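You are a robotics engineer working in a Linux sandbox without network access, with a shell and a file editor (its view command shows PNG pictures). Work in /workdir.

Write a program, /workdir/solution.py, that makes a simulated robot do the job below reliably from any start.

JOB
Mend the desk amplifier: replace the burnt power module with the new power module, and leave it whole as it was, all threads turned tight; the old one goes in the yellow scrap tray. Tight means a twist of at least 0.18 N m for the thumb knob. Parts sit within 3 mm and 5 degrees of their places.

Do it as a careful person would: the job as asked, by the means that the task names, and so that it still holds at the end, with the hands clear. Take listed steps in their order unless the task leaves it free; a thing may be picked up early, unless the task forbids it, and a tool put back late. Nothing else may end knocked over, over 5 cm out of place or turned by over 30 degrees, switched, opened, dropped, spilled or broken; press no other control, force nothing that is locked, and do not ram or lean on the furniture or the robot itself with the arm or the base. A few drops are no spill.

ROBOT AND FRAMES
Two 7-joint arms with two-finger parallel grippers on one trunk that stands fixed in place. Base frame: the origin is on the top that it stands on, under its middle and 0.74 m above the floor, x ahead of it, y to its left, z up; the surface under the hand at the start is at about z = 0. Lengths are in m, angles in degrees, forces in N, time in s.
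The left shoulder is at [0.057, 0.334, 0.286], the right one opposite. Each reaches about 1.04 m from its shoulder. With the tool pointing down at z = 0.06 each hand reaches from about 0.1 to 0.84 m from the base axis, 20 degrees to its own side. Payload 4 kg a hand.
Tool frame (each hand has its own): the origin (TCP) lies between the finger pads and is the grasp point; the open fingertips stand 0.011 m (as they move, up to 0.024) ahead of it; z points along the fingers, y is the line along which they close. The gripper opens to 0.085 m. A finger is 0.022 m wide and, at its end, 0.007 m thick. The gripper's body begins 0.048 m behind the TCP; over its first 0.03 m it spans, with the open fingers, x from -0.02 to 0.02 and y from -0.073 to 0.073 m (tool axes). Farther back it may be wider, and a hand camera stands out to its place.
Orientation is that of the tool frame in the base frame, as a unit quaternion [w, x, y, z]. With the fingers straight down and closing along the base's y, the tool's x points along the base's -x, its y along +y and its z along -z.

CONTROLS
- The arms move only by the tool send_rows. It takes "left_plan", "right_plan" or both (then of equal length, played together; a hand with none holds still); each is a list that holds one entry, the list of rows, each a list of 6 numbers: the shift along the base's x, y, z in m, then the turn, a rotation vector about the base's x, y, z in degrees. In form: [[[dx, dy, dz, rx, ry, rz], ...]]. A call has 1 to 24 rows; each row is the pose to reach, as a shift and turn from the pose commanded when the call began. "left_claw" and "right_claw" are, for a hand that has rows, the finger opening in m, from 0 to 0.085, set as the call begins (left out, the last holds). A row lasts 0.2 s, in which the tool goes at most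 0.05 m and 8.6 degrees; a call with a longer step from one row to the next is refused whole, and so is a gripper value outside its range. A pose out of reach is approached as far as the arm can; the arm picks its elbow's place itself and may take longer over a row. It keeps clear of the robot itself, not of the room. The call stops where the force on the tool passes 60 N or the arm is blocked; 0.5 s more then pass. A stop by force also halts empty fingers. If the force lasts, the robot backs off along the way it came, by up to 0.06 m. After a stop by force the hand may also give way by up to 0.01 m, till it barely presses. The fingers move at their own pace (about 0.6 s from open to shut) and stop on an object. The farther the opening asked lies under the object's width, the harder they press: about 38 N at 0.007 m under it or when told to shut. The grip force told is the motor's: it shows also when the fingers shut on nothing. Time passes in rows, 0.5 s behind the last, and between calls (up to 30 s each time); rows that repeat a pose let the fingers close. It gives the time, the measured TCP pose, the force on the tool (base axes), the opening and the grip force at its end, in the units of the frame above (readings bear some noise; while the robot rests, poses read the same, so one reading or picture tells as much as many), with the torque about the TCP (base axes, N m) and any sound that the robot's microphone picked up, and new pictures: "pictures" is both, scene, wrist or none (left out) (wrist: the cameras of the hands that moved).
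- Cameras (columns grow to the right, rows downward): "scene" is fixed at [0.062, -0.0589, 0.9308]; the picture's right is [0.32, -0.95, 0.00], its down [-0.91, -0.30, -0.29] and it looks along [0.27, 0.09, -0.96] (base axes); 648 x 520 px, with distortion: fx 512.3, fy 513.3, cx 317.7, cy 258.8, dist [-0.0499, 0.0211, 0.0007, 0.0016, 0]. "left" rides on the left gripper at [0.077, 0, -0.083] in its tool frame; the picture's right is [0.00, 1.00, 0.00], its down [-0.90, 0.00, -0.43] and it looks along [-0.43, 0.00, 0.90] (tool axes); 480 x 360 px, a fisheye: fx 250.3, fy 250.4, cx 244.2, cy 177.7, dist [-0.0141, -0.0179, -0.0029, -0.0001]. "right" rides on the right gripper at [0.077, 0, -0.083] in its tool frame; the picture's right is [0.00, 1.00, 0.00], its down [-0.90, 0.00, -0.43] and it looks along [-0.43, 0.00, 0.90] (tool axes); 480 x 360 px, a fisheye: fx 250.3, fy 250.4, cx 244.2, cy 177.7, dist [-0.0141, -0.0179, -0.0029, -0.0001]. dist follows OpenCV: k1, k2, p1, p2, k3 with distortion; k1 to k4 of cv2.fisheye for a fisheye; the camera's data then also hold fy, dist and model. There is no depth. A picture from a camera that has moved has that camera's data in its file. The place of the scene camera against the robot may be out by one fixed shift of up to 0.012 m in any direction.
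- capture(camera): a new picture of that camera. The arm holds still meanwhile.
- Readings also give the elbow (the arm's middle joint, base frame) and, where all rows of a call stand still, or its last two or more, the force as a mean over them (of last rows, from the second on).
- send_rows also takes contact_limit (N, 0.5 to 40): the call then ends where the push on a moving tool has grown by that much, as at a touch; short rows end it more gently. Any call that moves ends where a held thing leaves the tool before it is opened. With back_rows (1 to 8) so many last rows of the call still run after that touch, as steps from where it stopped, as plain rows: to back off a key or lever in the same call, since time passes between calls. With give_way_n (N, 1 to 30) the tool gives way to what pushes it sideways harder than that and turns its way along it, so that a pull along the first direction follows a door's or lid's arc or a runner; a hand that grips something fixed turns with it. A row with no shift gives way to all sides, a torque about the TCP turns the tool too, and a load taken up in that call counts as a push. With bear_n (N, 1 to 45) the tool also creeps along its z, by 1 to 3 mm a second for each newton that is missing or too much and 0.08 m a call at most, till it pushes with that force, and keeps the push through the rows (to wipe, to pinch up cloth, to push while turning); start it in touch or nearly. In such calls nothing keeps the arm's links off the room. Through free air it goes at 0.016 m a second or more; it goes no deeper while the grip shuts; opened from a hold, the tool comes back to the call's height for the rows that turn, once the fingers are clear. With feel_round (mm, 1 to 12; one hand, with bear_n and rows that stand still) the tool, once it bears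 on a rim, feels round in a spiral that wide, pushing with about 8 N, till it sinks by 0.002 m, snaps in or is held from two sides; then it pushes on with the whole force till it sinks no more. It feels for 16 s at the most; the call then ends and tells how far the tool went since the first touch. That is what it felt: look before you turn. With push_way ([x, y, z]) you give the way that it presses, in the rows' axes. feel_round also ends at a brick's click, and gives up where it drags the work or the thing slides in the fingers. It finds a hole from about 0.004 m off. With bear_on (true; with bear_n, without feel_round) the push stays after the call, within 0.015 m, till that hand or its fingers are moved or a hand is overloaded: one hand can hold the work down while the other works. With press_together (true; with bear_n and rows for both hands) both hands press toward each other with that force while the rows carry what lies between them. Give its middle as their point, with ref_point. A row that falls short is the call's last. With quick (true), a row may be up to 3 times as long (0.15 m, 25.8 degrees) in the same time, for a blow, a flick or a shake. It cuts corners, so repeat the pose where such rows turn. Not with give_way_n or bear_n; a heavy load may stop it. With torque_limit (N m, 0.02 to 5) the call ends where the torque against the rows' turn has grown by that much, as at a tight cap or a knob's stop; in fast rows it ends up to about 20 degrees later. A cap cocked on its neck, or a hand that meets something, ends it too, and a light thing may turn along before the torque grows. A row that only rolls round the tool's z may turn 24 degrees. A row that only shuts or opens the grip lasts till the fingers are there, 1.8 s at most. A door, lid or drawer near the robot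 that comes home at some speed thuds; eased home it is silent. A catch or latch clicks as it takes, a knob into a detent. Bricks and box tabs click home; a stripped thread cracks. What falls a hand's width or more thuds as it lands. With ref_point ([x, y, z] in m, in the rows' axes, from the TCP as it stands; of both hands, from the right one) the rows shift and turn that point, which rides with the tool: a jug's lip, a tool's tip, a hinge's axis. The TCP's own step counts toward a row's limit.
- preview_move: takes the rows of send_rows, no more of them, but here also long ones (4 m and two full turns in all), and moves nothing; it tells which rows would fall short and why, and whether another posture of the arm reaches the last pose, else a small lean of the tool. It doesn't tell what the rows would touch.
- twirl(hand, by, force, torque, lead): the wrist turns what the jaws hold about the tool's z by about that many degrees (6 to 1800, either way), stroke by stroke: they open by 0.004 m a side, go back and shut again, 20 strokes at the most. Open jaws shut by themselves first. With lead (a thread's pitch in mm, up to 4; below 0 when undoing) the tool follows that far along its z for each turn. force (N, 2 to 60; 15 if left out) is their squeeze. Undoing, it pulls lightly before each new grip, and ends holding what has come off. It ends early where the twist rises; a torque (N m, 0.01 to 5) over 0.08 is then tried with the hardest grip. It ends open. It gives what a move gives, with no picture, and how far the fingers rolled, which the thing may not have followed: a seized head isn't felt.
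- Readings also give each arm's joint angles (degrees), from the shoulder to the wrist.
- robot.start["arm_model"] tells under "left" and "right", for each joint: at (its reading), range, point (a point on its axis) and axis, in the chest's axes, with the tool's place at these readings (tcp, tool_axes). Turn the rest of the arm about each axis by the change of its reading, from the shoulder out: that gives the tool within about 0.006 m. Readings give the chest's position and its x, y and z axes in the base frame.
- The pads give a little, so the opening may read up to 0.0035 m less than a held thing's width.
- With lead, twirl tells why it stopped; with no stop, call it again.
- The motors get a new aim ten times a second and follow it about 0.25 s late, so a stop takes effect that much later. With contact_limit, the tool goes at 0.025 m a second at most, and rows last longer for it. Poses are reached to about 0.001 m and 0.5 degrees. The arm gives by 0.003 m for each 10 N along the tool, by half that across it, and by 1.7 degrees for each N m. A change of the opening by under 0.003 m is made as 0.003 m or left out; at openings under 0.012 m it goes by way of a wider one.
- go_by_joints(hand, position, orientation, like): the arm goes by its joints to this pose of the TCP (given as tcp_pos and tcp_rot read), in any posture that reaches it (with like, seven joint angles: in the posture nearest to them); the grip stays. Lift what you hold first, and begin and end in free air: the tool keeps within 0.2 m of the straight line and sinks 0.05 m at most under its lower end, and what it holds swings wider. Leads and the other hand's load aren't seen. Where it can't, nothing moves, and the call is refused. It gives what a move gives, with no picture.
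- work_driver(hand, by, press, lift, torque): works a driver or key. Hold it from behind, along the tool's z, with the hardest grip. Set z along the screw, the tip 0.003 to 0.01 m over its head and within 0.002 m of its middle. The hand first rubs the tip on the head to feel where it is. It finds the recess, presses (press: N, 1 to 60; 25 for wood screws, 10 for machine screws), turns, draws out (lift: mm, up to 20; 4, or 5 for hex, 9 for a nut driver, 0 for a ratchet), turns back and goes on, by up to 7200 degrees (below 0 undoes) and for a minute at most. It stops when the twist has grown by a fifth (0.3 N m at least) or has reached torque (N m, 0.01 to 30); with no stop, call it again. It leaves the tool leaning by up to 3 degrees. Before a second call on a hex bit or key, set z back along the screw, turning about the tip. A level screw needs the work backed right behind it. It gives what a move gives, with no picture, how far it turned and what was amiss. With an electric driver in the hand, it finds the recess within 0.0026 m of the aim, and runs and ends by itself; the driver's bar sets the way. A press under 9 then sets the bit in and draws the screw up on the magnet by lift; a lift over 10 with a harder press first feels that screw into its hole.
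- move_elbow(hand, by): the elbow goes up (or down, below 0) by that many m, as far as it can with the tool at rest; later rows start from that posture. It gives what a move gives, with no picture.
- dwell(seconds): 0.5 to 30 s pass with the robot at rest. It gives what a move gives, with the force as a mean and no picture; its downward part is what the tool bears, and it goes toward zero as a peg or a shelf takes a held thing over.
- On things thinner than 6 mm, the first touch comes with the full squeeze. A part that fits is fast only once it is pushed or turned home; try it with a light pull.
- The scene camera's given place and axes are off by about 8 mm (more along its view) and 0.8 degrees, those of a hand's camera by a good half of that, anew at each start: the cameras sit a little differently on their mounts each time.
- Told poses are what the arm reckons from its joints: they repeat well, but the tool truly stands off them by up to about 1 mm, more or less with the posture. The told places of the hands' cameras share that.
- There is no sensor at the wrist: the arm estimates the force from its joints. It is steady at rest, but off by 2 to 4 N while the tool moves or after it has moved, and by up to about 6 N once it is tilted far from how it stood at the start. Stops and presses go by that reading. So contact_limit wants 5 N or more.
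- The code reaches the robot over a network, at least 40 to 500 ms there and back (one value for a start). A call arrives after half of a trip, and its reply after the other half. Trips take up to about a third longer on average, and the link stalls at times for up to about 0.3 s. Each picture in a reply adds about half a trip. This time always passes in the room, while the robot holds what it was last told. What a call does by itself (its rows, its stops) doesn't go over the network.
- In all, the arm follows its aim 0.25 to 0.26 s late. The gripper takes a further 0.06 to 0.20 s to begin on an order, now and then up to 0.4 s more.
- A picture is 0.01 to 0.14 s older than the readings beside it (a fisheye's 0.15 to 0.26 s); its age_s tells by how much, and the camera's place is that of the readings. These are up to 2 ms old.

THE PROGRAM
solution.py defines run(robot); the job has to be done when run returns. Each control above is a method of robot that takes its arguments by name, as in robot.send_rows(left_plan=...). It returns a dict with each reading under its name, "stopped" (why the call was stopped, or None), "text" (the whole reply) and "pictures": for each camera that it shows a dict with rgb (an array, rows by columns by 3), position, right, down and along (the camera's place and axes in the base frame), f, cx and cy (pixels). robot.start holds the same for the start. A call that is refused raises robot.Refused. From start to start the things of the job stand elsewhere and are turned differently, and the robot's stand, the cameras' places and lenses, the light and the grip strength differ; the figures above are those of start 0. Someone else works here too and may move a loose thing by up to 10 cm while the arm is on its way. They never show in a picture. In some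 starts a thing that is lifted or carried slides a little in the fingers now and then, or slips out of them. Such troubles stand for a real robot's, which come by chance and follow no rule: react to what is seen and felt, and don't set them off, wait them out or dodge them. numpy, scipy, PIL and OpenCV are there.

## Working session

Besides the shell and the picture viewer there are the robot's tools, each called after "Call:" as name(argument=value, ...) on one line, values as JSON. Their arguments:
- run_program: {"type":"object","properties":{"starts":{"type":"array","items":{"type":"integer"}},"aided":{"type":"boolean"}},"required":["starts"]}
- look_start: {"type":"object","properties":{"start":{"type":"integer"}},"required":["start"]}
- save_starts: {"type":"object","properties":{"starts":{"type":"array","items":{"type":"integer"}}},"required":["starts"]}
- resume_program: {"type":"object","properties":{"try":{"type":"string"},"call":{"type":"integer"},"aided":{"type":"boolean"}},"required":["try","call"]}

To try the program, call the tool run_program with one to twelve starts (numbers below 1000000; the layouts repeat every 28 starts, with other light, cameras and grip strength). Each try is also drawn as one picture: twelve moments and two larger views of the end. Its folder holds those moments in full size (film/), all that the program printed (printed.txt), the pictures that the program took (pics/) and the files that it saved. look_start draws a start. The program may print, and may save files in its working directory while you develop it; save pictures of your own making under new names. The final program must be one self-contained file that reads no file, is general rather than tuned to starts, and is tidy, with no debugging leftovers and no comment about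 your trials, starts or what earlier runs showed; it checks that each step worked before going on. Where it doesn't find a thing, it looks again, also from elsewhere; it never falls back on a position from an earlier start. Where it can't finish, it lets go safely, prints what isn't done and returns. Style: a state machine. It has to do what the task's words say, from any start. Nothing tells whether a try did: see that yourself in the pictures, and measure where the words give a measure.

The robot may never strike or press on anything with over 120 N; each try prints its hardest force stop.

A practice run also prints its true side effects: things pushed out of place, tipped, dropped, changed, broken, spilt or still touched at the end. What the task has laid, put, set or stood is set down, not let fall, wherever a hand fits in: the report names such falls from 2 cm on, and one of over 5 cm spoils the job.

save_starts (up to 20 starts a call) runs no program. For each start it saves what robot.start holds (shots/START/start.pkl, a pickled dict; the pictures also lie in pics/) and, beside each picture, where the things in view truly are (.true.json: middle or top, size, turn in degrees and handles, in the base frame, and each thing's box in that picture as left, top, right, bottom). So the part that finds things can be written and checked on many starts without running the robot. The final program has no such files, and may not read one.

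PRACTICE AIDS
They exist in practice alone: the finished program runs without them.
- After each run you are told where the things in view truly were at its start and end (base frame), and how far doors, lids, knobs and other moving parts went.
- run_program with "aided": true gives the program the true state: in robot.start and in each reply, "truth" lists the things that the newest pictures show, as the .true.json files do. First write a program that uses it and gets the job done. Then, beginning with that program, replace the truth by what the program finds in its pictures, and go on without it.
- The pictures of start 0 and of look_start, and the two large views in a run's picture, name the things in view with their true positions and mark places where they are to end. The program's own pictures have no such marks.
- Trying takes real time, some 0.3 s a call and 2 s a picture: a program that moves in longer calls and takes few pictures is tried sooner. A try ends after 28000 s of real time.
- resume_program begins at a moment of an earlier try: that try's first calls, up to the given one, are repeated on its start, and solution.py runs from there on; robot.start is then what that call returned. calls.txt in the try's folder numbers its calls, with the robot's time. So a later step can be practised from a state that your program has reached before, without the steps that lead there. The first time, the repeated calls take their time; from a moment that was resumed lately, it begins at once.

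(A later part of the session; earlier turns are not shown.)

```bash
cd /workdir; cat dev/src/24_find.py dev/src/30_body.py
```

```text
# ---------------------------------------------------------------- finding

class Grid:
    """Square cells over a part of the table."""

    def __init__(self, middle, half, cell):
        self.cell = cell
        x, y = (centre + np.arange(-reach, reach, cell) for centre, reach in zip(middle, half))
        self.points = np.stack(np.meshgrid(x, y, [0.0], indexing="ij"), axis=-1)[:, :, 0]

    def project(self, view, height):
        """The view's log colours at the cells, lifted to that height, and which cells it shows."""
        points = self.points.reshape(-1, 3) + [0, 0, height]
        colours = view.colours(view.pixels(points).reshape(*self.points.shape[:2], 2))
        return log_colour(colours), view.shows(points).reshape(self.points.shape[:2])

    def covered_by(self, pose, size, margin=0.0):
        return np.all(np.abs(placed(inverse(pose), self.points)[..., :2]) < np.array(size[:2]) / 2 + margin, axis=2)

    def read(self, values, points):
        index = np.rint((points[..., :2] - self.points[0, 0, :2]) / self.cell).astype(int)
        index = np.clip(index, 0, np.array(values.shape) - 1)
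        return values[index[..., 0], index[..., 1]]


WORK_AREA = Grid((0.17, 0.0), (0.15, 0.3), 0.01)
GROUND = Grid((0.2, 0.0), (0.36, 0.48), 0.003)


def log_colour(colours):
    return np.log(np.maximum(colours, 0) + 8)


def table_colour(view):
    """The log colour of the bare table: the brighter part of what the view shows of the work area."""
    logs, seen = WORK_AREA.project(view, 0.0)
    logs = logs[seen] if seen.sum() > 60 else log_colour(view.rgb[:180:6, ::6]).reshape(-1, 3)
    brightness = logs.mean(axis=1)
    low, high = np.percentile(brightness, [45, 85])
    return np.median(logs[(brightness >= low) & (brightness <= high)], axis=0)


def template(thing, yaw, cell):
    """Weights that reward the thing's colour on its foot and any other in a band around it."""
    half = np.array(thing.size[:2]) / 2 if thing.period == 0 else np.abs(thing.outline[:, :2]).max(axis=0)
    band = 0.008 + 0.15 * half.min()
    count = int(np.hypot(*(half + band)) / cell)
    steps = np.arange(-count, count + 1) * cell
    points = placed(upright(yaw=-yaw), np.stack(np.meshgrid(steps, steps, [0.0], indexing="ij"), axis=-1)[:, :, 0])
    if thing.period == 0:
        beyond = np.linalg.norm(points, axis=2) - half[0]
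    else:
        beyond = (np.abs(points[..., :2]) - half).max(axis=2)
    inside, around = beyond < 0, (beyond > 0.001) & (beyond < band)
    return np.float32(0.5 * inside / inside.sum() - 0.5 * around / around.sum())


def likely_poses(thing, views, grid, height, barred, count=4):
    """The places where the colours best fit the thing's shape, each with a score of at most 1."""
    total, seen_by = 0.0, 0
    for view in views:
        logs, seen = grid.project(view, height + thing.level)
        total = total + seen * (2 * np.clip((logs - table_colour(view)) @ thing.tint, 0, 1) - 1)
        seen_by = seen_by + seen
    likeness = np.float32(total / np.maximum(seen_by, 1))
    yaws = np.arange(0, 180, 6) if thing.period else [0]
    scores = np.array([cv2.filter2D(likeness, -1, template(thing, yaw, grid.cell), borderType=cv2.BORDER_CONSTANT)
                       for yaw in yaws])
    best = np.where(barred, -1, scores.max(axis=0))
    for _ in range(count):
        cell = np.unravel_index(best.argmax(), best.shape)
        if best[cell] < 0.12:
            return
        yield upright(*grid.points[cell][:2], height, yaws[scores[:, cell[0], cell[1]].argmax()]), best[cell]
        best[np.linalg.norm(grid.points - grid.points[cell], axis=2) < 0.7 * thing.size[0]] = -1


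def share_tinted(view, points, tint):
    """The share of the points that are in view and have that tint."""
    logs = log_colour(view.colours(view.pixels(points)[None])[0]) - table_colour(view)
    return float(np.mean(np.clip(logs @ tint, 0, 1) * view.shows(points)))


def share_shown(view, thing, pose):
    return view.shows(placed(pose, thing.edges[:, :3])).mean()


def fit_near(thing, view, guess, turns=(0,)):
    """The best fit near the guess, tried with these turns; height and tilt stay as they are."""
    spread = ON_GROUND if view.hand.calibrated else ROUGHLY_ON_GROUND
    fits = [fit_pose([view], thing, guess @ upright(yaw=turn), spread, reaches)
            for turn in turns for reaches in (WIDE, NARROW)]
    pose, support = max(fits, key=lambda fit: fit[1] - 2e-4 * turned_apart(fit[0], guess))
    return slid_to(guess, pose), support


def turns_to_try(thing):
    """Colour alone gives the turn of a small thing only roughly, and not which end is which."""
    return [turn + half for turn in (0, -20, 20, 90) for half in (0, 180)] if thing.period == 360 else [0]


def find(thing, views, grid, height, barred):
    """The pose at which these views show the thing standing at that height, and the share of edges for it."""
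    best, best_merit = (None, 0.0), 0.0
    for guess, score in likely_poses(thing, views, grid, height, barred):
        shares = [share_shown(view, thing, guess) for view in views]
        for index in np.argsort(shares)[::-1][:4]:
            if shares[index] > 0.45:
                pose, support = fit_near(thing, views[index], guess, turns_to_try(thing))
                merit = score + support * math.sqrt(shares[index])
                possible = apart(pose, guess) < 0.025 and not grid.read(barred, pose[:3, 3])
                if possible and support > 0.55 and merit > best_merit:
                    best, best_merit = (pose, support), merit
    return best


IN_FINGERS = (3e-4, 2e-4, 0.004, 0.3, 2.0, 0.3)
PADS = upright(z=0.017)


def fit_load(view, thing, gripped):
    """The offset in the tool of a thing that was gripped with that offset and may since have slid and tipped."""
    fits = [fit_pose([view], thing, view.tool @ gripped, IN_FINGERS, NARROW, view.tool @ PADS, (0, 0, slide, 0, 0, 0))
            for slide in np.arange(-0.002, 0.0125, 0.002)]
    pose, support = max(fits, key=lambda fit: fit[1] - 10 * np.linalg.norm(fit[0][:3, 3] - thing.pose[:3, 3]))
    return inverse(view.tool) @ pose, support


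def open_ground(views, things):
    """For each cell of GROUND, its distance to the nearest spot not seen to be bare table or one of the things."""
    known = np.any([GROUND.covered_by(thing.pose, thing.size, 0.03) for thing in things], axis=0)
    bare = known.copy()
    disc = cv2.getStructuringElement(cv2.MORPH_ELLIPSE, (7, 7))
    for view in views:
        logs, seen = GROUND.project(view, 0.0)
        logs = cv2.GaussianBlur(logs - table_colour(view), (0, 0), 0.7).astype(np.float32)
        brightness = logs.mean(axis=2)
        plain = np.abs(logs - brightness[..., None]).max(axis=2) < 0.06
        plain &= cv2.morphologyEx(brightness, cv2.MORPH_GRADIENT, np.ones((3, 3))) < 0.11
        plain &= brightness > -0.8
        labels = cv2.connectedComponents(cv2.erode(np.uint8(plain & seen | known), disc), connectivity=4)[1]
        bare |= cv2.dilate(np.uint8(np.isin(labels, labels[known & (labels > 0)])), disc) > 0
    inside, outside = (cv2.distanceTransform(np.uint8(mask), cv2.DIST_L2, 5) for mask in (bare, ~bare))
    return (inside - outside) * GROUND.cell


# ---------------------------------------------------------------- moving

LEAST_GAP = 0.006


class Link:
    """The robot and its latest reply."""

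    def __init__(self, robot):
        self.robot, self.reply = robot, robot.start

    def call(self, control, **arguments):
        try:
            self.reply = getattr(self.robot, control)(**arguments)
        except self.robot.Refused as refusal:
            raise Refusal(f"{control} was refused: {refusal}") from None
        return self.reply


@dataclass
class Stance:
    """How well an arm can work somewhere, and the posture to begin from."""
    merit: float = -np.inf
    gap: float = -np.inf
    posture: np.ndarray = None

    @property
    def usable(self):
        return self.gap > LEAST_GAP


class Hand:
    """One arm with its gripper and camera."""

    MARGIN = np.array([0.02, 0.02, 0.02, 0.015, 0.015])
    ALLOWANCE = np.array([0.0, 0.0, 0.0, 0.0, 0.02])        # the gap to unknown clutter is reckoned cautiously
    SWIVELS = np.arange(-60.0, 61.0, 10.0)

    def __init__(self, link, room, name):
        self.link, self.room, self.name = link, room, name
        self.arm = Arm(link.reply, name)
        self.other = None
        self.aim = self.pose            # the pose last commanded, from which rows count
        self.lens = None                # the camera's pose in the tool frame
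        self.calibrated = False
        self.gripped, self.held_width = None, 0.0       # the load's offset and width when the fingers closed
        self.sounds = ""                # what was heard since the hand last rose
        self.chance = np.random.default_rng(0)

    def reading(self, what):
        return self.link.reply[f"{self.name}_{what}"]

    @property
    def pose(self):
        w, x, y, z = self.reading("tcp_rot")
        return frame(self.reading("tcp_pos"), Rotation.from_quat([x, y, z, w]).as_matrix())

    @property
    def posture(self):
        return np.array(self.reading("joint angles"))

    @property
    def parked_posture(self):
        return np.append(self.arm.parked()[:6], self.posture[6])

    @property
    def opening(self):
        return self.reading("gripper_width")

    @property
    def load(self):
        return next((thing for thing in self.room.things if thing.carrier is self), None)

    # Planning

    def gaps(self, postures, other_posture, opening=None, load=None, **circumstances):
        """Clearances of this arm in these postures, with what it holds or would hold."""
        if load is None and self.load is not None:
            load = self.load.balls(self.load.offset)
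        centres, radii = self.arm.balls(postures, self.opening if opening is None else opening, load)
        others, sizes = self.other.arm.balls(other_posture, self.other.opening)
        return self.room.clearances(centres, radii, (others[0], sizes), **circumstances)

    def _best_of(self, courses, **circumstances):
        """The best of several courses of postures, given as an array: stage, course, joint."""
        courses = np.array(courses)
        steady = np.all(np.abs(np.diff(courses, axis=0, prepend=courses[:1])) < 100, axis=(0, 2))
        courses = courses[:, steady & (self.arm.slack(courses).min(axis=0) > 0)]
        if not courses.size:
            return Stance()
        gaps = np.array([self.gaps(stage, self.other.parked_posture, **circumstances) for stage in courses]).min(axis=0)
        least = (gaps + self.ALLOWANCE).min(axis=1)
        slack = np.minimum(4 * self.arm.slack(courses), 165 - np.abs(courses[..., ::2]).max(axis=2)).min(axis=0)
        merit = np.minimum(gaps, 0.04).sum(axis=1) + 3 * np.minimum(least - 0.012, 0)
        merit += 2e-3 * np.minimum(slack - 20, 0) - 1e-4 * np.abs(courses[..., 2]).mean(axis=0)
        best = merit.argmax()
        return Stance(merit[best], least[best], courses[0, best])

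    def effort(self, stance):
        """What it takes from a stance's merit that this arm must get there and the other one out of the way."""
        moves = stance.posture - self.posture, self.other.parked_posture - self.other.posture
        return 1e-4 * np.abs(moves).max(axis=1).sum()

    def stance(self, goals, **circumstances):
        """How best to hold the elbow while the tool goes through these poses."""
        return self._best_of([self.arm.solve(goal, self.SWIVELS) for goal in goals], **circumstances)

    def twirl_stance(self, spot, rise, way, **circumstances):
        """How to begin above a spot so that the elbow stays clear through the half-turn strokes of a twirl."""
        stages = []
        for pose in (raised(spot, rise), spot):
            stages.append(self.arm.solve(pose, self.SWIVELS))
            stages[-1][:, 6] = -75 * way * self.arm.signs[6]
        stages = [stage[~np.isnan(stages).any(axis=(0, 2))] for stage in stages]
        if not stages[0].size:
            return Stance()
        for _ in range(9):
            goals = self.arm.chain(stages[-1])[2] @ upright(yaw=20 * way)
            stages.append(self.arm.nearer(self.arm.nearer(stages[-1], goals)[0], goals)[0])
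        return self._best_of(stages, **circumstances)

    def _detours(self, a, b, count=150):
        """Postures to go by: the tool pointing down between the two ends and, with empty fingers, any."""
        chance = self.chance
        share = chance.uniform(0, 1, (count, 1))
        between = a + share * (b - a)
        ends = self.arm.chain([a, b])[2][:, :3, 3]
        spots = ends[0] + share * (ends[1] - ends[0]) + chance.normal(0, 0.06, (count, 3))
        spots[:, 2] = ends[:, 2].min() + chance.uniform(0, 0.25 if self.load is None else 0.1, count)
        vias = self.arm.solve(np.array([pointing_down(*spot) for spot in spots]), chance.normal(0, 25, count))
        vias[:, 6] = between[:, 6]
        if self.load is None:
            vias = np.vstack([vias, between + chance.normal(0, 25, (count, 7))])
        vias = vias[self.arm.slack(vias) > 2]
        return vias[np.argsort(np.linalg.norm(vias - a, axis=1) + np.linalg.norm(vias - b, axis=1))]

    def plan(self, goal):
        """Postures that lead to the goal posture, nowhere much tighter than at the two ends."""
        def gaps(postures):
            return self.gaps(postures, self.other.posture)

        def free(a, b):
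            return bool(np.all(gaps(np.linspace(a, b, 2 + int(np.abs(b - a).max() / 3))) >= needed))

        here = self.posture
        for leeway in (0.003, 0.008):
            needed = np.minimum(self.MARGIN, gaps(np.array([here, goal])).min(axis=0)) - leeway
            if free(here, goal):
                return [goal]
            vias = self._detours(here, goal)
            firsts, lasts = [], []
            for via in vias[np.all(gaps(vias) >= needed, axis=1)][:80]:
                first, last = free(here, via), free(via, goal)
                if first and last:
                    return [via, goal]
                firsts += [via] * first
                lasts += [via] * last
            for first in firsts[:8]:
                for last in lasts[:8]:
                    if free(first, last):
                        return [first, last, goal]
        raise Blocked(f"the {self.name} arm has no free way")

    # Acting

    def travel(self, goal):
        """Go to a posture by the joints, once the other arm is out of the way."""
        self.other.park()
        self._follow(self.plan(goal))

    def park(self):
        if np.abs(self.posture - self.parked_posture).max() > 8:
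            self._follow(self.plan(self.parked_posture))

    def _follow(self, postures):
        for posture in postures:
            self._leg(self.posture, posture)

    def _leg(self, a, b, halvings=0):
        """One straight move of the joints, split where the tool would stray far from its own straight line."""
        tools = self.arm.chain(np.linspace(a, b, 11))[2]
        path = tools[:, :3, 3]
        stray = np.linalg.norm(path - np.linspace(path[0], path[-1], 11), axis=1).max()
        sag = min(path[0, 2], path[-1, 2]) - path[:, 2].min()
        if (stray < 0.13 and sag < 0.03) or halvings == 3:
            x, y, z, w = Rotation.from_matrix(tools[-1, :3, :3]).as_quat()
            try:
                reply = self.link.call("go_by_joints", hand=self.name, position=path[-1].tolist(),
                                       orientation=[w, x, y, z], like=b.tolist())
            except Refusal:
                if halvings == 3:
                    raise
            else:
                self.aim = self.pose if reply["stopped"] else tools[-1]
                self.check_load()
                if reply["stopped"]:
                    raise Trouble(f"the {self.name} arm stopped on its way: {reply['stopped']}")
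                return
        self._leg(a, (a + b) / 2, halvings + 1)
        self._leg((a + b) / 2, b, halvings + 1)

    def glide(self, goal, step=0.015, **options):
        """Move the tool in a straight line, by about that step for each row; gives why it stopped short, if it did."""
        start = self.aim
        turn = Rotation.from_matrix(goal[:3, :3] @ start[:3, :3].T).as_rotvec(degrees=True)
        shift = goal[:3, 3] - start[:3, 3]
        count = int(np.clip(math.ceil(max(np.linalg.norm(shift) / step, np.linalg.norm(turn) / 5)), 1, 24))
        rows = np.linspace(0, [*shift, *turn], count + 1)[1:]
        reply = self.link.call("send_rows", **{f"{self.name}_plan": [rows.tolist()]}, **options)
        stopped = reply["stopped"]
        self.sounds += str(reply.get("heard") or "")
        share = np.clip((self.pose - start)[:3, 3] @ shift / max(shift @ shift, 1e-12), 0, 1) if stopped else 1.0
        self.aim = frame(start[:3, 3] + share * shift, twist([0, 0, 0, *share * turn])[:3, :3] @ start[:3, :3])
        self.check_load()
        return stopped

    def reach(self, goal):
        """Glide through free air, and make sure that the tool gets there."""
        for _ in range(3):
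            stopped = self.glide(goal)
            miss = np.linalg.norm(self.pose[:3, 3] - goal[:3, 3])
            if not stopped and miss < 0.0018 and turned_apart(self.pose, goal) < 1:
                return
            self.aim = self.pose
            if stopped or miss > 0.01:
                raise Trouble(f"the {self.name} hand fell short: {stopped or 'out of reach'}")

    def lower(self, goal, force, step=0.0012):
        """Go down toward the goal until the push has grown by that force; True if the tool met something."""
        if self.glide(goal, step, contact_limit=force):
            return True
        short = self.pose[2, 3] - goal[2, 3]
        if short > 0.002:
            self.glide(raised(goal, short))
        return short > 0.002

    def rise(self, height, step=0.01):
        """Go straight up to that height of the TCP."""
        if self.aim[2, 3] < height - 0.002:
            self.glide(raised(self.aim, height - self.aim[2, 3]), step)
            self.sounds = ""

    def set_fingers(self, opening):
        if abs(opening - self.opening) > 0.003:
            self.glide(self.aim, **{f"{self.name}_claw": opening})

    def take(self, thing, grip, pose):
        """Close the fingers on a thing that has this pose; they draw it to the middle between them."""
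        self.set_fingers(max(grip.width - 0.012, 0.0))
        if abs(self.opening - grip.width) > 0.003:
            self.set_fingers(grip.opening)
            raise Trouble(f"the fingers did not close on the {thing.name} as they should")
        x, _, z = placed(inverse(self.pose), (pose @ grip.pose)[:3, 3])
        self.gripped, self.held_width = upright(x=x, z=z) @ inverse(grip.pose), self.opening
        thing.put(self.gripped, self)

    def let_go(self, offset, carrier=None):
        """Open the fingers on the load, which stays with that offset on that carrier."""
        self.load.put(offset, carrier)
        self.set_fingers(self.held_width + 0.018)

    def check_load(self):
        thing = self.load
        slipped = "left the tool" in (self.link.reply["stopped"] or "") or self.opening < self.held_width - 0.005
        if thing is not None and slipped:
            thing.put(levelled(thing.pose, 0.0))
            thing.lost = True
            raise Trouble(f"the {thing.name} slipped out of the fingers")

    def twirl(self, end, most, **options):
        """Twirl for up to so many degrees; gives how far it went, and whether it stopped for the reason given."""
        rolled, stopped = 0.0, None
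        while rolled < most and not stopped:
            reply = self.link.call("twirl", hand=self.name, **options)
            self.aim = self.pose
            rolled += abs(reply["fingers rolled"])
            stopped = reply["stopped"] or not reply["fingers rolled"] and "no progress"
        return rolled, end in (stopped or "")

    def look(self):
        """Take a picture, and note from it how the load sits in the fingers."""
        picture = self.link.robot.capture(camera=self.name)["pictures"][self.name]
        if self.lens is None:
            axes = Rotation.from_matrix(np.column_stack([picture[key] for key in ("right", "down", "along")]))
            self.lens = inverse(self.pose) @ frame(picture["position"], axes.as_matrix())
        view = View(picture, self)
        if self.load is not None:
            offset, support = fit_load(view, self.load, self.gripped)
            if support > 0.4:
                self.load.put(offset, self)
                view.load_pose = self.load.pose
        return view
```

```bash
cd /workdir; cat dev/src/40_bench.py
```

```text
# ---------------------------------------------------------------- skills

LAST_LOOK = 0.03        # height above the goal from which the hand looks once more
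RUN_IN = 0.025          # the last stretch to a hold, which the hand goes along its fingers


@dataclass
class Fitting:
    """How a part goes onto its seat; heights count from there."""
    closer_looks: tuple         # heights from which to look again on the way down
    approach: float             # the height from which to feel the way
    leeway: float               # how high it may stay and yet be in
    asides: list                # shifts and turns to try where it catches


def ring(radius, count):
    return [(radius * math.cos(angle), radius * math.sin(angle), 0) for angle in np.arange(count) * math.tau / count]


MODULE_FITTING = Fitting((0.05,), 0.02, 0.0055, [(0, 0, 0), *ring(0.0012, 6), *ring(0.0024, 8)])
LID_FITTING = Fitting((), 0.038, 0.0035, [(0, 0, 0), *ring(0.0012, 6), (0, 0, 1), (0, 0, -1)])
KNOB_FITTING = Fitting((), 0.014, 0.0035, [(0, 0, 0), *ring(0.0012, 6), *ring(0.0024, 10)])


class Bench:
    """The two hands, what is known about the things, and the skills to find and handle them."""

    LOOKOUTS = ((0.19, 0.0, 0.34), (0.2, -0.15, 0.28), (0.2, 0.15, 0.28), (0.22, -0.3, 0.29), (0.22, 0.3, 0.29),
                (0.06, -0.15, 0.24), (0.06, 0.15, 0.24), (0.34, -0.15, 0.3), (0.34, 0.15, 0.3))

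    def __init__(self, robot):
        self.link = Link(robot)
        self.case, self.lid, self.knob, self.tray = make_case(), make_lid(), make_knob(), make_tray()
        self.old, self.new = make_burnt_module(), make_module("new module", NOT_RED)
        self.lid.put(LID_SEAT, self.case)
        self.knob.put(KNOB_SEAT, self.case)
        self.old.put(MODULE_SEAT, self.case)
        self.room = Room([self.case, self.tray, self.lid, self.new, self.old, self.knob])
        self.hands = [Hand(self.link, self.room, name) for name in HANDS]
        self.hands[0].other, self.hands[1].other = self.hands[::-1]
        self.overviews = []
        self.last_hold, self.failures = (), Counter()       # holds count by hand and grip, and by their width
        self.taken_spots = []

    def face_of(self, thing):
        """What shows where a thing is: for the amplifier and its parts, the lid or else the open case."""
        if thing.base is self.case:
            return self.lid if self.lid.carrier is self.case else self.case
        return thing.base

    # Looking

    def look_round(self, hand, spot, yaw=0.0, count=4):
        """Views from one spot, between which only the last joint turns, by quarter turns as far as there is room."""
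        stance = hand.stance([pointing_down(*spot, yaw)])
        if not stance.usable:
            return []
        rolls = np.clip(sorted(wrapped(stance.posture[6] + np.arange(0, 360, 90)), key=abs), -168, 168)
        postures = np.array([[*stance.posture[:6], roll] for roll in rolls])
        postures = postures[hand.gaps(postures, hand.other.parked_posture)[:, :4].min(axis=1) > LEAST_GAP][:count]
        views = []
        for posture in sorted(postures, key=lambda posture: posture[6], reverse=bool(hand.posture[6] > 0)):
            hand.travel(posture)
            views.append(hand.look())
        return views

    def survey_from(self, spot):
        return self.look_round(max(self.hands, key=lambda hand: hand.stance([pointing_down(*spot)]).merit), spot)

    def recognise(self, thing, views, near=False):
        """The pose of a thing in these views, where no other thing stands, and the share of edges for it."""
        grid = Grid(thing.pose[:2, 3], (0.2, 0.2), 0.002) if near else GROUND
        barred = self.room.off_table(grid)
        for other in self.room.standing(but=[thing]):
            barred |= grid.covered_by(other.pose, other.size, 0.005)
        return find(thing, views, grid, thing.pose[2, 3], barred)

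    def notice(self, thing, views, near=False):
        """Take over the thing's pose if the views show it; True if they do."""
        face = self.face_of(thing)
        pose = self.recognise(face, views, near)[0] if views else None
        if pose is not None:
            face.seen_at(pose)
        return pose is not None

    def make_out(self, thing, views):
        """Take over the pose of a loose thing, however it lies, after a closer look; True if the views show it."""
        room = self.room.around(thing)
        for middle in map(thing.middle, find_fallen(thing, views, likely_spots(thing, views, room), room)):
            closer = self.survey_from(middle + [0, 0, 0.14])
            for pose in find_fallen(thing, (closer + views)[:4], [middle], room):
                thing.seen_at(pose)
                return True
        return False

    def search(self, thing):
        """Look round the place where the thing was last, then from one lookout after the other."""
        shown_in = self.make_out if thing.grips else self.notice
        x, y, _ = last = thing.pose[:3, 3]
        for spot in ((x, y, 0.2), *sorted(self.LOOKOUTS, key=lambda lookout: np.linalg.norm(lookout - last))):
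            views = self.survey_from(spot)
            if views and shown_in(thing, views):
                return
        raise Missing(f"the {thing.name} is nowhere to be seen")

    def calibrate(self, hand, high_views):
        """Find how the hand's camera sits, on the closed amplifier seen from high up and from close by."""
        high = self.lid.pose, high_views
        hand.lens = fit_lens(self.lid, [high])[0]
        low_views = self.look_round(hand, (*self.lid.pose[:2, 3], 0.14), count=3)
        if len(low_views) < 2 or not self.notice(self.case, low_views, near=True):
            raise Trouble("the amplifier was not seen from close by")
        for _ in range(2):
            hand.lens, support = fit_lens(self.lid, [high, (self.lid.pose, low_views)])
        if support < 0.8:
            raise Trouble(f"the views of the {hand.name} camera do not agree")
        hand.calibrated = True
        self.notice(self.case, low_views, near=True)

    def map_ground(self):
        self.room.open_ground = open_ground(self.overviews, self.room.standing())

    def track(self, hand, thing):
        """Look, and bring the thing's pose up to date; gives the view."""
        view, face = hand.look(), self.face_of(thing)
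        both_ends = face.period == 360 and hand.pose[2, 3] > 0.12 and share_shown(view, face, face.pose) > 0.95
        pose, support = fit_near(face, view, face.pose, (0, 180) if both_ends else (0,))
        if support < 0.7:
            pose, support = max((pose, support), self.recognise(face, [view], near=True), key=lambda fit: fit[1])
        if support < 0.55:
            thing.base.lost = True
            raise Trouble(f"the {thing.base.name} is no longer where it was")
        face.seen_at(pose)
        return view

    def confirm(self, hand, thing, tolerance):
        """Look, and make sure that a thing just let go is where it was put."""
        view = self.track(hand, thing)
        if self.face_of(thing) is not thing:
            pose, support = fit_near(thing, view, thing.pose)
            if support < 0.4 or apart(pose, thing.pose) > tolerance:
                thing.put(levelled(thing.pose, 0.0))
                thing.lost = True
                raise Trouble(f"the {thing.name} is not where it was put")

    def look_at(self, thing):
        """Look straight down on a thing, with whichever hand gets there best."""
        choices = []
        for hand in self.hands:
            for yaw in range(0, 360, 90):
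                stance = hand.stance([thing.pose @ pointing_down(z=0.16 - thing.pose[2, 3], yaw=yaw)])
                if stance.usable:
                    choices.append((stance.merit - hand.effort(stance), hand, stance))
        if not choices:
            raise Trouble(f"no hand can get above the {thing.name}")
        _, hand, stance = max(choices, key=lambda choice: choice[0])
        hand.travel(stance.posture)
        return self.track(hand, thing)

    def home_in(self, hand, thing, goal, vantages):
        """Go to each vantage (back, up) from the goal, and look at the thing there until it is seen at rest."""
        for back, up in vantages:
            for _ in range(4):
                aim = goal()
                hand.reach(raised(aim @ upright(x=-back), up))
                self.track(hand, thing)
                if apart(goal(), aim) > 0.02 or turned_apart(goal(), aim) > 20:
                    raise Moved(f"the {thing.base.name} stands elsewhere now")
                if apart(goal(), aim) < 0.002 and turned_apart(goal(), aim) < 2:
                    break
            else:
                raise Moved(f"the {thing.base.name} does not keep still")

    # Choosing

    def free_spots(self, thing):
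        """Merits and poses for a thing on the bare table: not far off, clear of all else and of the lid's spot."""
        free, reserved = self.room.open_ground > 0, []
        if thing is not self.lid and self.lid.carrier is self.case and self.old.carrier is self.case:
            reserved = [(pose, self.lid.size) for _, pose in self.free_spots(self.lid)[:1]]
        for other in self.room.standing(but=[thing] if thing.carrier is None else []):
            free &= ~GROUND.covered_by(other.pose, other.size)
        for hand in self.hands:
            free &= np.linalg.norm(GROUND.points[..., :2] - hand.arm.shoulder[:2], axis=2) > 0.08
        for pose, size in (*reserved, *self.taken_spots):
            free &= ~GROUND.covered_by(pose, size, 0.01)
        clearance = cv2.distanceTransform(np.uint8(free), cv2.DIST_L2, 5) * GROUND.cell
        middles = GROUND.points[::4, ::4].reshape(-1, 3)
        yaws = np.arange(0, 180, 30)
        gaps = np.array([GROUND.read(clearance, middles[:, None] + placed(upright(yaw=yaw), thing.footprint())).min(1)
                         for yaw in yaws])
        merits = 2 * np.minimum(gaps, 0.04) - 0.25 * np.linalg.norm(middles - self.case.pose[:3, 3], axis=1)
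        merits[gaps < 0.008] = -np.inf
        spots, further_turns = [], range(0, 360, 180 if thing.period == 180 else 90)
        while len(spots) < 12 * len(further_turns) and np.isfinite(merits.max()):
            turn, cell = np.unravel_index(merits.argmax(), merits.shape)
            spots += [(merits[turn, cell], upright(*middles[cell], yaws[turn] + more)) for more in further_turns]
            merits[:, np.linalg.norm(middles - middles[cell], axis=1) < 0.035] = -np.inf
        return spots

    def tray_spots(self):
        return [(0.0, self.tray.pose @ upright(z=TRAY_FLOOR, yaw=yaw)) for yaw in range(0, 360, 45)]

    @staticmethod
    def best_spot(hand, thing, offset, spots, touching=()):
        """Of these (merit, pose) pairs, the one to which the hand can best bring a thing held with that offset."""
        best = (-np.inf, None, Stance())
        for merit, pose in spots:
            goal = pose @ inverse(offset)
            way = [raised(goal @ upright(x=-back), thing.lift(pose)) for back in (thing.stand_off, 0.0)] + [goal]
            stance = hand.stance(way, touching=touching, opening=0.06, load=thing.balls(offset))
            if stance.usable:
                merit += stance.merit - hand.effort(stance) / 2
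                best = max(best, (merit, pose, stance), key=lambda choice: choice[0])
        return best

    def best_rest(self, hand, thing, offset, spots, ways):
        """The first of these ways to rest that the hand can bring about at one of the spots; gives pose and stance."""
        for _, way in ways:
            _, pose, stance = self.best_spot(hand, thing, offset, [(merit, spot @ way) for merit, spot in spots])
            if pose is not None:
                return pose, stance
        return None

    def holds(self, thing, pose, grips, **circumstances):
        """Merit, hand, grip and stance for each way in which a hand can come down on a thing in that pose."""
        holds, height = [], max(thing.lift(pose), 0.04)
        for grip in grips:
            goal = pose @ grip.pose
            way = [raised(goal @ upright(z=-RUN_IN * (1 - share)), share * height) for share in (1, 0.2, 0)]
            way += [goal @ upright(z=-RUN_IN * share) for share in (0.67, 0.33, 0)]
            for hand in self.hands:
                if lean_of(goal) < MOST_LEAN and hand.stance([goal], opening=grip.opening, **circumstances).usable:
                    stance = hand.stance(way, opening=grip.opening, **circumstances)
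                    doubt = 0.025 * (self.failures[hand, grip] + self.failures[grip.width])
                    if stance.usable:
                        holds.append((grip.merit + stance.merit - hand.effort(stance) - doubt, hand, grip, stance))
        return holds

    # Handling

    def fetch(self, thing, spots, touching=()):
        """Get the thing into a hand that can bring it to one of the spots; out of a cramped place, shift it first."""
        if isinstance(thing.carrier, Hand):
            return thing.carrier
        onward = {(hand, grip): self.best_spot(hand, thing, inverse(grip.pose), spots, [thing, *touching])[0]
                  for hand in self.hands for grip in thing.grips}

        def useful_holds(pose):
            return best_first((merit + onward[hand, grip], hand, grip, stance)
                              for merit, hand, grip, stance in self.holds(thing, pose, thing.grips, touching=[thing])
                              if np.isfinite(onward[hand, grip]))

        holds = useful_holds(thing.pose)
        if not holds:
            self.shift(thing, [(merit + hold[0], pose) for merit, pose in self.free_spots(thing)
                               for hold in useful_holds(pose)[:1]])
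        return self.pick(thing, *holds[0][1:])

    def shift(self, thing, spots):
        """Move a thing to one of the spots, on the way turning it as near upright as the arm allows; always raises."""
        was_astray = thing.astray
        moves = [(merit + way[0], hand, grip, stance, way)
                 for merit, hand, grip, stance in self.holds(thing, thing.pose, thing.spare_grips, closely=True)
                 for way in thing.ways_to_rest(inverse(grip.pose))]
        for _, hand, grip, stance, way in best_first(moves):
            if self.best_rest(hand, thing, inverse(grip.pose), spots, [way]):
                self.put_aside(self.pick(thing, hand, grip, stance), spots)
                thing.lost = was_astray
                raise Moved(f"the {thing.name} was shifted to where it can be gripped")
        raise Trouble(f"no hand can get at the {thing.name}")

    def pick(self, thing, hand, grip, stance):
        def goal():
            return thing.pose @ grip.pose

        self.last_hold = (hand, grip), grip.width
        hand.set_fingers(grip.opening)
        hand.travel(stance.posture)
        if not thing.astray:
            self.home_in(hand, thing, goal, [(0, thing.lift()), (0, LAST_LOOK)])
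        self.come_down(hand, goal(), thing)
        hand.take(thing, grip, thing.pose)
        self.lift_out(hand)
        return hand

    @staticmethod
    def lift_out(hand):
        """Raise the load, at first slowly, to where it is carried, and see how it sits."""
        height = hand.pose[2, 3] + hand.load.lift()
        hand.rise(hand.pose[2, 3] + 0.02, 0.002)
        hand.rise(height)
        hand.look()

    @staticmethod
    def come_down(hand, goal, thing):
        """Bring the open fingers down round the thing."""
        hand.reach(goal @ upright(z=-RUN_IN))
        if hand.lower(goal, 10, 0.003) and np.linalg.norm((hand.pose - goal)[:3, 3]) > 0.004:
            raise Trouble(f"the fingers met something above the {thing.name}")

    @staticmethod
    def touch_down(hand, goal, pose, leeway):
        """Lower the load until it bears on something; True if it is then within leeway of the pose's height."""
        if not hand.lower(raised(goal, -0.014), 8):
            raise Trouble(f"the {hand.load.name} did not come to rest")
        if hand.load.pose[2, 3] > pose[2, 3] + leeway:
            hand.look()
        return hand.load.pose[2, 3] < pose[2, 3] + leeway

    def set_down(self, hand, pose, carrier=None):
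        """Lower the load from above this pose until it rests there, let go and draw back."""
        thing = hand.load
        goal = pose @ inverse(thing.offset)
        hand.reach(raised(goal, hand.pose[2, 3] - goal[2, 3]))
        hand.lower(raised(goal, 0.012), 10, 0.005)
        if not self.touch_down(hand, goal, pose, 0.008):
            self.taken_spots.append((pose, thing.size))
            raise Trouble(f"something lies where the {thing.name} was to go")
        rest = slid_to(pose, thing.pose)
        hand.let_go(rest if carrier is None else inverse(carrier.pose) @ rest, carrier)
        hand.rise(goal[2, 3] + thing.lift(pose))
        if thing.astray:
            raise Moved(f"the {thing.name} was let go before it stood upright")
        self.confirm(hand, thing, 0.015)

    def put_aside(self, hand, preferred=()):
        """Set the load down on the bare table, on one of the preferred spots if the hand gets there."""
        thing = hand.load
        ways = thing.ways_to_rest(thing.offset)
        rest = (self.best_rest(hand, thing, thing.offset, preferred, ways)
                or self.best_rest(hand, thing, thing.offset, self.free_spots(thing), ways))
        if rest is None:
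            raise Trouble(f"there is no free spot for the {thing.name}")
        pose, stance = rest
        try:
            hand.travel(stance.posture)
        except Blocked:
            self.taken_spots.append((pose, thing.size))
            raise
        self.set_down(hand, pose)

    def fit_in(self, thing, fitting, seats):
        """Bring a thing onto one of these seats on the amplifier; gives the hand, which still holds it.

        Where it catches, the hand draws back, looks again and tries a little aside.
        """
        spots = [(0.0, self.case.pose @ seat) for seat in seats]
        hand = self.fetch(thing, spots, [self.case])
        _, pose, stance = self.best_spot(hand, thing, thing.offset, spots, [self.case])
        if pose is None:
            raise Trouble(f"the {hand.name} hand cannot bring the {thing.name} to its place")
        seat = inverse(self.case.pose) @ pose
        hand.travel(stance.posture)
        vantages = [(thing.stand_off, thing.lift(seat)), *((0, up) for up in fitting.closer_looks)]
        for x, y, yaw in [(0, 0, 0), *fitting.asides]:
            def goal():
                return self.case.pose @ seat @ upright(x, y, 0, yaw) @ inverse(thing.offset)

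            self.home_in(hand, self.case, goal, vantages)
            vantages = vantages[-1:]
            height = raised(goal(), vantages[0][1])
            hand.reach(height)
            hand.reach(raised(goal(), fitting.approach))
            if self.touch_down(hand, goal(), seat, fitting.leeway):
                return hand
            hand.rise(height[2, 3])
        raise Trouble(f"the {thing.name} did not go into its place")
```

```bash
cd /workdir; cat dev/src/50_job.py; cat tmp/f7.py tmp/f5.py tmp/x2.py tmp/inj.py
```

```text
# ---------------------------------------------------------------- the job

class State(Enum):
    SURVEY = "find the amplifier, the new module and the scrap tray"
    KNOB_OFF = "unscrew the thumb knob"
    LID_OFF = "take the lid off"
    OLD_OUT = "put the burnt module into the scrap tray"
    NEW_IN = "plug the new module in"
    LID_ON = "put the lid back on"
    KNOB_ON = "set the thumb knob on its stud"
    TIGHTEN = "turn the thumb knob tight"
    CLEAR = "draw the hands clear"
    DONE = "done"


class Job(Bench):
    """Each state is a method that does one step, checks it and names the next state."""

    TRIES = 16
    TIGHT = 0.30            # N m as the wrist estimates it; safely above the 0.18 N m that are asked for

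    def __init__(self, robot):
        super().__init__(robot)
        self.tries = dict.fromkeys(State, 0)
        self.closed_pose = None     # the closed case looks alike end for end; this is the way round first assumed
        self.thread, self.done_up = 0.0, 0.0        # degrees that the knob took to come off, and has gone back on

    def run(self, state=State.SURVEY):
        trouble = None
        while state is not State.DONE:
            self.tries[state] += 1
            if self.tries[state] > self.TRIES:
                return self.give_up(state)
            try:
                if trouble is not None:
                    self.recover(trouble)
                state, trouble = getattr(self, state.name.lower())(), None
            except Trouble as error:
                trouble = error
                print(f"While trying to {state.value}: {trouble}.")
                if isinstance(trouble, Missing):
                    self.tries[state] += self.TRIES // 2        # the whole search is only made twice
        print("The amplifier is mended.")

    def recover(self, trouble):
        """Draw back, empty the hands unless a thing has merely moved, and find again what is lost."""
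        self.draw_back()
        if not isinstance(trouble, Moved):
            self.failures.update(self.last_hold)
            for hand in self.hands:
                if hand.load is not None:
                    self.put_aside(hand)
        for thing in self.room.things:
            if (thing.lost or thing.astray) and self.overviews:
                self.search(thing)
        for thing in self.room.things:
            if thing.astray:
                self.shift(thing, self.free_spots(thing))

    def draw_back(self):
        for hand in self.hands:
            hand.rise(0.13 if hand.load is None else hand.pose[2, 3] + hand.load.lift())

    def give_up(self, state):
        """Say what is left, set down what is held, on a free spot or else right below, and draw back."""
        states = list(State)
        print("Not done: " + "; ".join(left.value for left in states[states.index(state):-2]) + ".")
        for hand in self.hands:
            for way_out in (self.put_aside, self.lay_down):
                if hand.load is not None:
                    self.attempt(self.draw_back)
                    self.attempt(way_out, hand)
        self.attempt(self.draw_back)
        self.attempt(self.clear)

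    @staticmethod
    def attempt(action, *arguments):
        try:
            action(*arguments)
        except Trouble as trouble:
            print(f"While letting go: {trouble}.")

    @staticmethod
    def lay_down(hand):
        hand.lower(raised(hand.aim, -0.01 - hand.load.pose[2, 3]), 8)
        hand.let_go(hand.load.pose)

    # The states

    def survey(self):
        for hand in self.hands:
            hand.park()
        lookout = self.LOOKOUTS[(self.tries[State.SURVEY] - 1) % len(self.LOOKOUTS)]
        for number, hand in enumerate(self.hands):
            if not hand.calibrated:
                views = self.look_round(hand, lookout, yaw=45 * number)
                if not self.notice(self.case, views):
                    raise Trouble("the amplifier was not seen")
                self.overviews += views
                for thing in (self.tray, self.new):
                    self.notice(thing, self.overviews)
                self.map_ground()
                self.calibrate(hand, views)
        for thing in (self.tray, self.new):
            if not self.notice(thing, self.overviews):
                self.search(thing)
        self.map_ground()
        return State.KNOB_OFF

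    def knob_off(self):
        if self.knob.carrier is self.case:
            self.unscrew(KNOB_SEAT)
        if isinstance(self.knob.carrier, Hand):
            self.put_aside(self.knob.carrier)
        return State.LID_OFF

    def lid_off(self):
        if self.lid.carrier is self.case:
            self.closed_pose = self.case.pose
        if self.lid.carrier is not None:
            self.put_aside(self.fetch(self.lid, self.free_spots(self.lid)))
        view = self.look_at(self.case)
        ways = [self.case.pose @ upright(yaw=half) for half in (0, 180)]
        shares = [share_tinted(view, placed(way, WINDINGS), YELLOW) for way in ways]
        if abs(shares[0] - shares[1]) < 0.25:
            raise Trouble("the transformer, which tells the ends of the case apart, was not seen")
        self.case.put(ways[np.argmax(shares)])
        return State.OLD_OUT

    def old_out(self):
        hand = self.fetch(self.old, self.tray_spots(), [self.tray])
        _, pose, stance = self.best_spot(hand, self.old, self.old.offset, self.tray_spots(), [self.tray])
        if pose is None:
            raise Trouble(f"the {hand.name} hand cannot reach the tray")
        spot = inverse(self.tray.pose) @ pose
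        hand.travel(stance.posture)
        self.home_in(hand, self.tray, lambda: self.tray.pose @ spot @ inverse(self.old.offset),
                     [(0, self.old.lift(pose)), (0, 0.06)])
        self.set_down(hand, self.tray.pose @ spot, self.tray)
        return State.NEW_IN

    def new_in(self):
        hand = self.fit_in(self.new, MODULE_FITTING, [MODULE_SEAT])
        for force in (18, 28):
            if "snap" not in hand.sounds:
                hand.lower(raised(hand.aim, -0.012), force, 0.0005)
        if "snap" not in hand.sounds:
            raise Trouble("the new module did not snap home")
        self.release(hand, MODULE_SEAT)
        return State.LID_ON

    def lid_on(self):
        seat = LID_SEAT @ upright(yaw=180 * (turned_apart(self.case.pose, self.closed_pose) > 90))
        self.release(self.fit_in(self.lid, LID_FITTING, [seat]), seat)
        return State.KNOB_ON

    def knob_on(self):
        seats = [THREAD_START @ upright(yaw=yaw) for yaw in range(0, 360, 45)]
        self.release(self.fit_in(self.knob, KNOB_FITTING, seats), THREAD_START)
        self.done_up = 0.0
        return State.TIGHTEN

    def tighten(self):
        """The knob is home once it has run down about as far as it ran up, and the twist has risen there."""
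        hand = self.straddle_knob(self.knob.offset, 1)
        rolled, tight = hand.twirl("torque asked", self.thread + 360, by=900, force=20, lead=1.0, torque=self.TIGHT)
        self.done_up += rolled
        self.knob.put(raised(THREAD_START, max(-0.001 * self.done_up / 360, -0.0055)), self.case)
        self.release_knob(hand)
        if tight and self.done_up > 0.75 * self.thread:
            return State.CLEAR
        if not tight and self.done_up < self.thread + 360:
            raise Trouble("the turning stopped before the knob was tight")
        print("The thumb knob did not run down its thread as it should; it comes off again.")
        self.unscrew(self.knob.offset)
        return State.KNOB_ON

    def clear(self):
        for hand in self.hands:
            hand.park()
        return State.DONE

    # Helpers of the states

    def release(self, hand, seat):
        """Leave the load on this seat on the amplifier, and see that it is there."""
        thing = hand.load
        hand.let_go(seat, self.case)
        hand.rise(0.135)
        self.confirm(hand, thing, 0.003)

    def release_knob(self, hand):
        hand.set_fingers(self.knob.grips[0].opening)
        hand.rise(0.135)
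        self.track(hand, self.case)

    def unscrew(self, seat):
        """Turn the knob, which sits at that height, off its stud and lift it away."""
        hand, grip = self.straddle_knob(seat, -1), self.knob.grips[0]
        rolled, off = hand.twirl("come off", 4500, by=-1800, force=25, lead=-1.0)
        self.thread = max(self.thread, rolled)
        if not off:
            self.release_knob(hand)
            raise Trouble("the thumb knob did not come off")
        hand.take(self.knob, grip, hand.pose @ inverse(grip.pose))
        self.lift_out(hand)

    def straddle_knob(self, seat, way):
        """Bring open fingers round the knob, which sits at that height on its stud; gives the hand."""
        grip = self.knob.grips[0]
        stances = {hand: hand.twirl_stance(self.case.pose @ seat @ grip.pose, LAST_LOOK, way,
                                           touching=[self.case], opening=grip.opening) for hand in self.hands}
        able = [hand for hand in self.hands if stances[hand].usable]
        if not able:
            raise Trouble("no arm has room to turn the thumb knob")
        hand = max(able, key=lambda hand: stances[hand].merit - hand.effort(stances[hand]))
        hand.set_fingers(grip.opening)
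        hand.travel(stances[hand].posture)
        yaw = yaw_of(hand.aim)

        def goal():
            return upright(*(self.case.pose @ seat)[:3, 3], yaw) @ grip.pose

        self.home_in(hand, self.case, goal, [(0, LAST_LOOK)])
        self.come_down(hand, goal(), self.knob)
        return hand


def run(robot):
    Job(robot).run()
exec(open("/workdir/tmp/f5.py").read().split("for arg in")[0])
def parts(S,pose):
    weights = np.array([0, *(part.colour.weight for part in S.thing.parts)]); most=vis=1e-9; around=[]
    for canvas, maps in zip(S.painted(pose), S.maps):
        main = maps[S.thing.parts.index(S.thing.main_part)]
        most += weights[canvas].sum(); vis+=(weights[canvas]*(main!=0)).sum()
        around.append(main[(cv2.dilate(canvas, np.ones((13, 13))) > 0) & (canvas == 0)])
    return S.gain(pose)/most, S.gain(pose)/vis, np.mean(np.concatenate([[0], *around]) > 0)
want=sys.argv[1]
for arg in sys.argv[2:]:
    run,*sel=arg.split(':'); sel=[int(c) for c in sel[0].split(',')] if sel else None; ground=ground_of(run)
    for V in fall_sets(run):
        if sel and V[-1].call not in sel: continue
        n=V[0].tag[5:]; t=V[-1].truth.get(TN[n]); T=V[0].things; th=T[n]
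        if want not in n: continue
        room=Room([o for o in T.values() if o is not th],ground)
        for spot in likely_spots(th,V,room):
            p=Overlay(th,V,spot,room).best_pose(); S=Overlay(th,V,th.middle(p),room); e=(th.middle(p)-t['centre'])*1e3
            print('TRUE ' if np.linalg.norm(e)<15 else 'false',run,V[-1].call,n[:5],'z%.2f'%V[0].tool[2,3],'g %.2f gv %.2f ar %.2f'%parts(S,p),'d %.2f'%apart(p,th.pose),'tilt %.0f/%s'%(tilt_of(p),t['tilt']),e.round(0),th.middle(p).round(3),flush=True)
exec(open("/workdir/dev/fall.py").read())
def ground_of(run):
    L=pickle.load(open('/workdir/runs/%s/log.pkl'%run,'rb')); g=[s[2] for e in L for s in e.get('states',[]) if s[2] is not None]
    return g[-1] if g else ground_of(('027_start%s' if run.endswith('37') else '022_start%s')%run.split('start')[1])
for arg in sys.argv[1:]:
    run,*sel=arg.split(':'); sel=[int(c) for c in sel[0].split(',')] if sel else None; ground=ground_of(run)
    for V in fall_sets(run):
        if sel and V[-1].call not in sel: continue
        n=V[0].tag[5:]; t=V[-1].truth.get(TN[n]); T=V[0].things; th=T[n]
        room=Room([o for o in T.values() if o is not th],ground); t0=time.time()
        ps=find_fallen(th,V,likely_spots(th,V,room),room)
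        print(run,V[-1].call,n,len(V),'z%.2f'%V[0].tool[2,3],t and ('tilt',t['tilt'],t['centre']),'|',' ; '.join('%.2f %s tilt %.0f'%(Overlay(th,V,th.middle(p),room).agreement(p),th.middle(p).round(3) if not t else ((th.middle(p)-t['centre'])*1e3).round(0),tilt_of(p)) for p in ps),'%.0fs'%(time.time()-t0),flush=True)

_run0 = _run
def _run(robot):
    rng = np.random.default_rng(int(np.asarray(robot.start['pictures']['scene']['rgb'], np.int64).sum()) + _SEED)
    for s in ('KNOB_OFF', 'LID_OFF', 'OLD_OUT', 'NEW_IN', 'LID_ON', 'KNOB_ON'):
        if rng.random() < _ODDS.get(s, 0.5):
            w = rng.choice(['lift', 'travel', 'travel', 'down'])
            _PLAN.append((s, str(w), round(float({'lift': rng.uniform(0.02, 0.1), 'travel': rng.uniform(0.05, 1), 'down': rng.uniform(0, 0.07)}[w]), 3)))
    _bi.print('PLAN', _PLAN)
    Job.TRIES = 12
    _run0(robot)
_SEED, _ODDS = 1, {'KNOB_OFF': 0.25, 'KNOB_ON': 0.4, 'OLD_OUT': 0.7}

# ---- dev-only slip injector: _PLAN = [(state, where, amount)], where in lift (height), travel (share), down
_PLAN = []
def _due(hand, where):
    if hand.load is not None and _PLAN and _PLAN[0][1] == where and _PLAN[0][0] == REC.tag and not vars(REC).get('busy'):
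        return _PLAN.pop(0)
def _slip(hand, what):
    thing = hand.load
    hand.link.call('send_rows', **{hand.name + '_plan': [[[0] * 6] * 3], hand.name + '_claw': hand.held_width + 0.005})
    _bi.print('INJECT', what, thing.name, _d(thing.pose)); _p('INJECT', what, _d(thing.pose))
    hand.link.reply = dict(hand.link.reply, stopped='left the tool'); hand.check_load()
_lo, _tr, _td, _rc = Bench.lift_out, Hand.travel, Bench.touch_down, Job.recover
def _lift_out(hand):
    d = _due(hand, 'lift')
    if d:
        hand.rise(hand.pose[2, 3] + min(0.02, d[2]), 0.002); hand.rise(hand.pose[2, 3] + d[2] - 0.02); _slip(hand, d)
    _lo(hand)
def _travel(hand, goal):
    d = _due(hand, 'travel')
    if d:
        hand.other.park(); way = np.array([hand.posture, *hand.plan(goal)]); at = d[2] * (len(way) - 1); n = min(int(at), len(way) - 2)
        hand._follow([*way[1:n + 1], way[n] + (at - n) * (way[n + 1] - way[n])]); _slip(hand, d)
    _tr(hand, goal)
def _touch_down(hand, *a):
    d = _due(hand, 'down')
    if d: hand.rise(hand.pose[2, 3] + d[2]); _slip(hand, d)
    return _td(hand, *a)
def _recover(job, trouble):
    REC.busy = True
    try: _rc(job, trouble)
    finally: REC.busy = False
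Bench.lift_out, Hand.travel, Bench.touch_down, Job.recover = staticmethod(_lift_out), _travel, staticmethod(_touch_down), _recover
def _until(job, first, last):
    """run from a state until another one begins"""
    class Stop(BaseException): pass
    def stop(): raise Stop
    setattr(job, last.lower(), stop)
    try: job.run(State[first])
    except Stop: _bi.print('reached', last)
```

```bash
cd /workdir; cat dev/sub.py; cat dev/fall.py; ls runs | tr '\n' ' '; du -sh runs; df -h /workdir | tail -1
```

```text
def sub(f,a,b,n=1):
    f='/workdir/dev/'+f if f.endswith('.py') and not f[0].isdigit() else [p for p in __import__('glob').glob('/workdir/dev/src/%s*.py'%f)][0]
    s=open(f).read(); assert s.count(a)>=1,(f,a); open(f,'w').write(s.replace(a,b) if n==0 else s.replace(a,b,n))
exec(open('/workdir/dev/vis.py').read()); exec(load_src('26'))
import time
def fall_sets(run):
    out=[]
    for v in log_views(run):
        if v.tag.startswith('FALL') and (v.tool[2,3]>0.19 or int(run[:3])>25):
            if out and len(out[-1])<4 and np.linalg.norm(v.tool[:3,3]-out[-1][-1].tool[:3,3])<0.005: out[-1].append(v)
            else: out.append([v])
    return out
def overlay(S,V,pose,n=240):
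    out=[]
    for v,c in zip(V,S.painted(pose)):
        im=cv2.resize(np.uint8((1.4*(np.exp(S.grid.project(v,S.spot[2])[0])-8)).clip(0,255))[...,::-1],(n,n),interpolation=cv2.INTER_CUBIC)
        c=cv2.resize(c,(n,n),interpolation=cv2.INTER_NEAREST)
        im[cv2.morphologyEx(c,cv2.MORPH_GRADIENT,np.ones((2,2)))>0]=(0,255,255); out.append(im)
    return out
003_start21 004_start0 005_start0 006_start0 007_start0 008_start0 009_start0 010_start0 011_start0 012_start0 013_start0 014_start0 015_start0 016_start0 017_start0 018_start13 018_start2 018_start21 018_start25 018_start4 018_start7 019_start21 019_start25 019_start26 020_start1 020_start10 020_start11 020_start12 020_start14 020_start16 020_start21 020_start3 020_start5 020_start6 020_start8 020_start9 021_start5 022_start11 022_start16 022_start21 022_start28 022_start29 022_start30 022_start31 022_start32 022_start33 022_start34 022_start35 022_start9 023_start29 024_start29 025_start33 026_start29 027_start36 027_start37 027_start38 027_start42 027_start53 027_start58 028_start37 029_start29 030_start29 031_start29 032_start29 033_start29 034_start33 035_start33 036_start29 037_start15 037_start17 037_start18 037_start19 037_start20 037_start22 037_start23 037_start24 037_start27 037_start44 037_start49 037_start54 038_start27 038_start39 038_start40 038_start41 038_start43 038_start44 038_start45 038_start46 038_start47 038_start48 038_start50 038_start51 039_start0 039_start1 039_start10 039_start11 039_start2 039_start20 039_start3 039_start4 039_start5 039_start6 039_start7 039_start8 3.4G	runs
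/dev/vda        252G  5.4G   76G   7% /
```

```bash
cd /workdir; for r in runs/0[23]*; do if [ -f $r/printed.txt ]; then n=$(grep -c "knob slipped\|knob is no longer\|knob is not where\|knob was let go" $r/printed.txt); [ $n -gt 0 ] && echo $r $n; fi; done
```

```text
runs/026_start29 1
runs/031_start29 4
runs/036_start29 1
runs/039_start1 2
runs/039_start11 4
runs/039_start2 2
runs/039_start20 1
runs/039_start7 1
```

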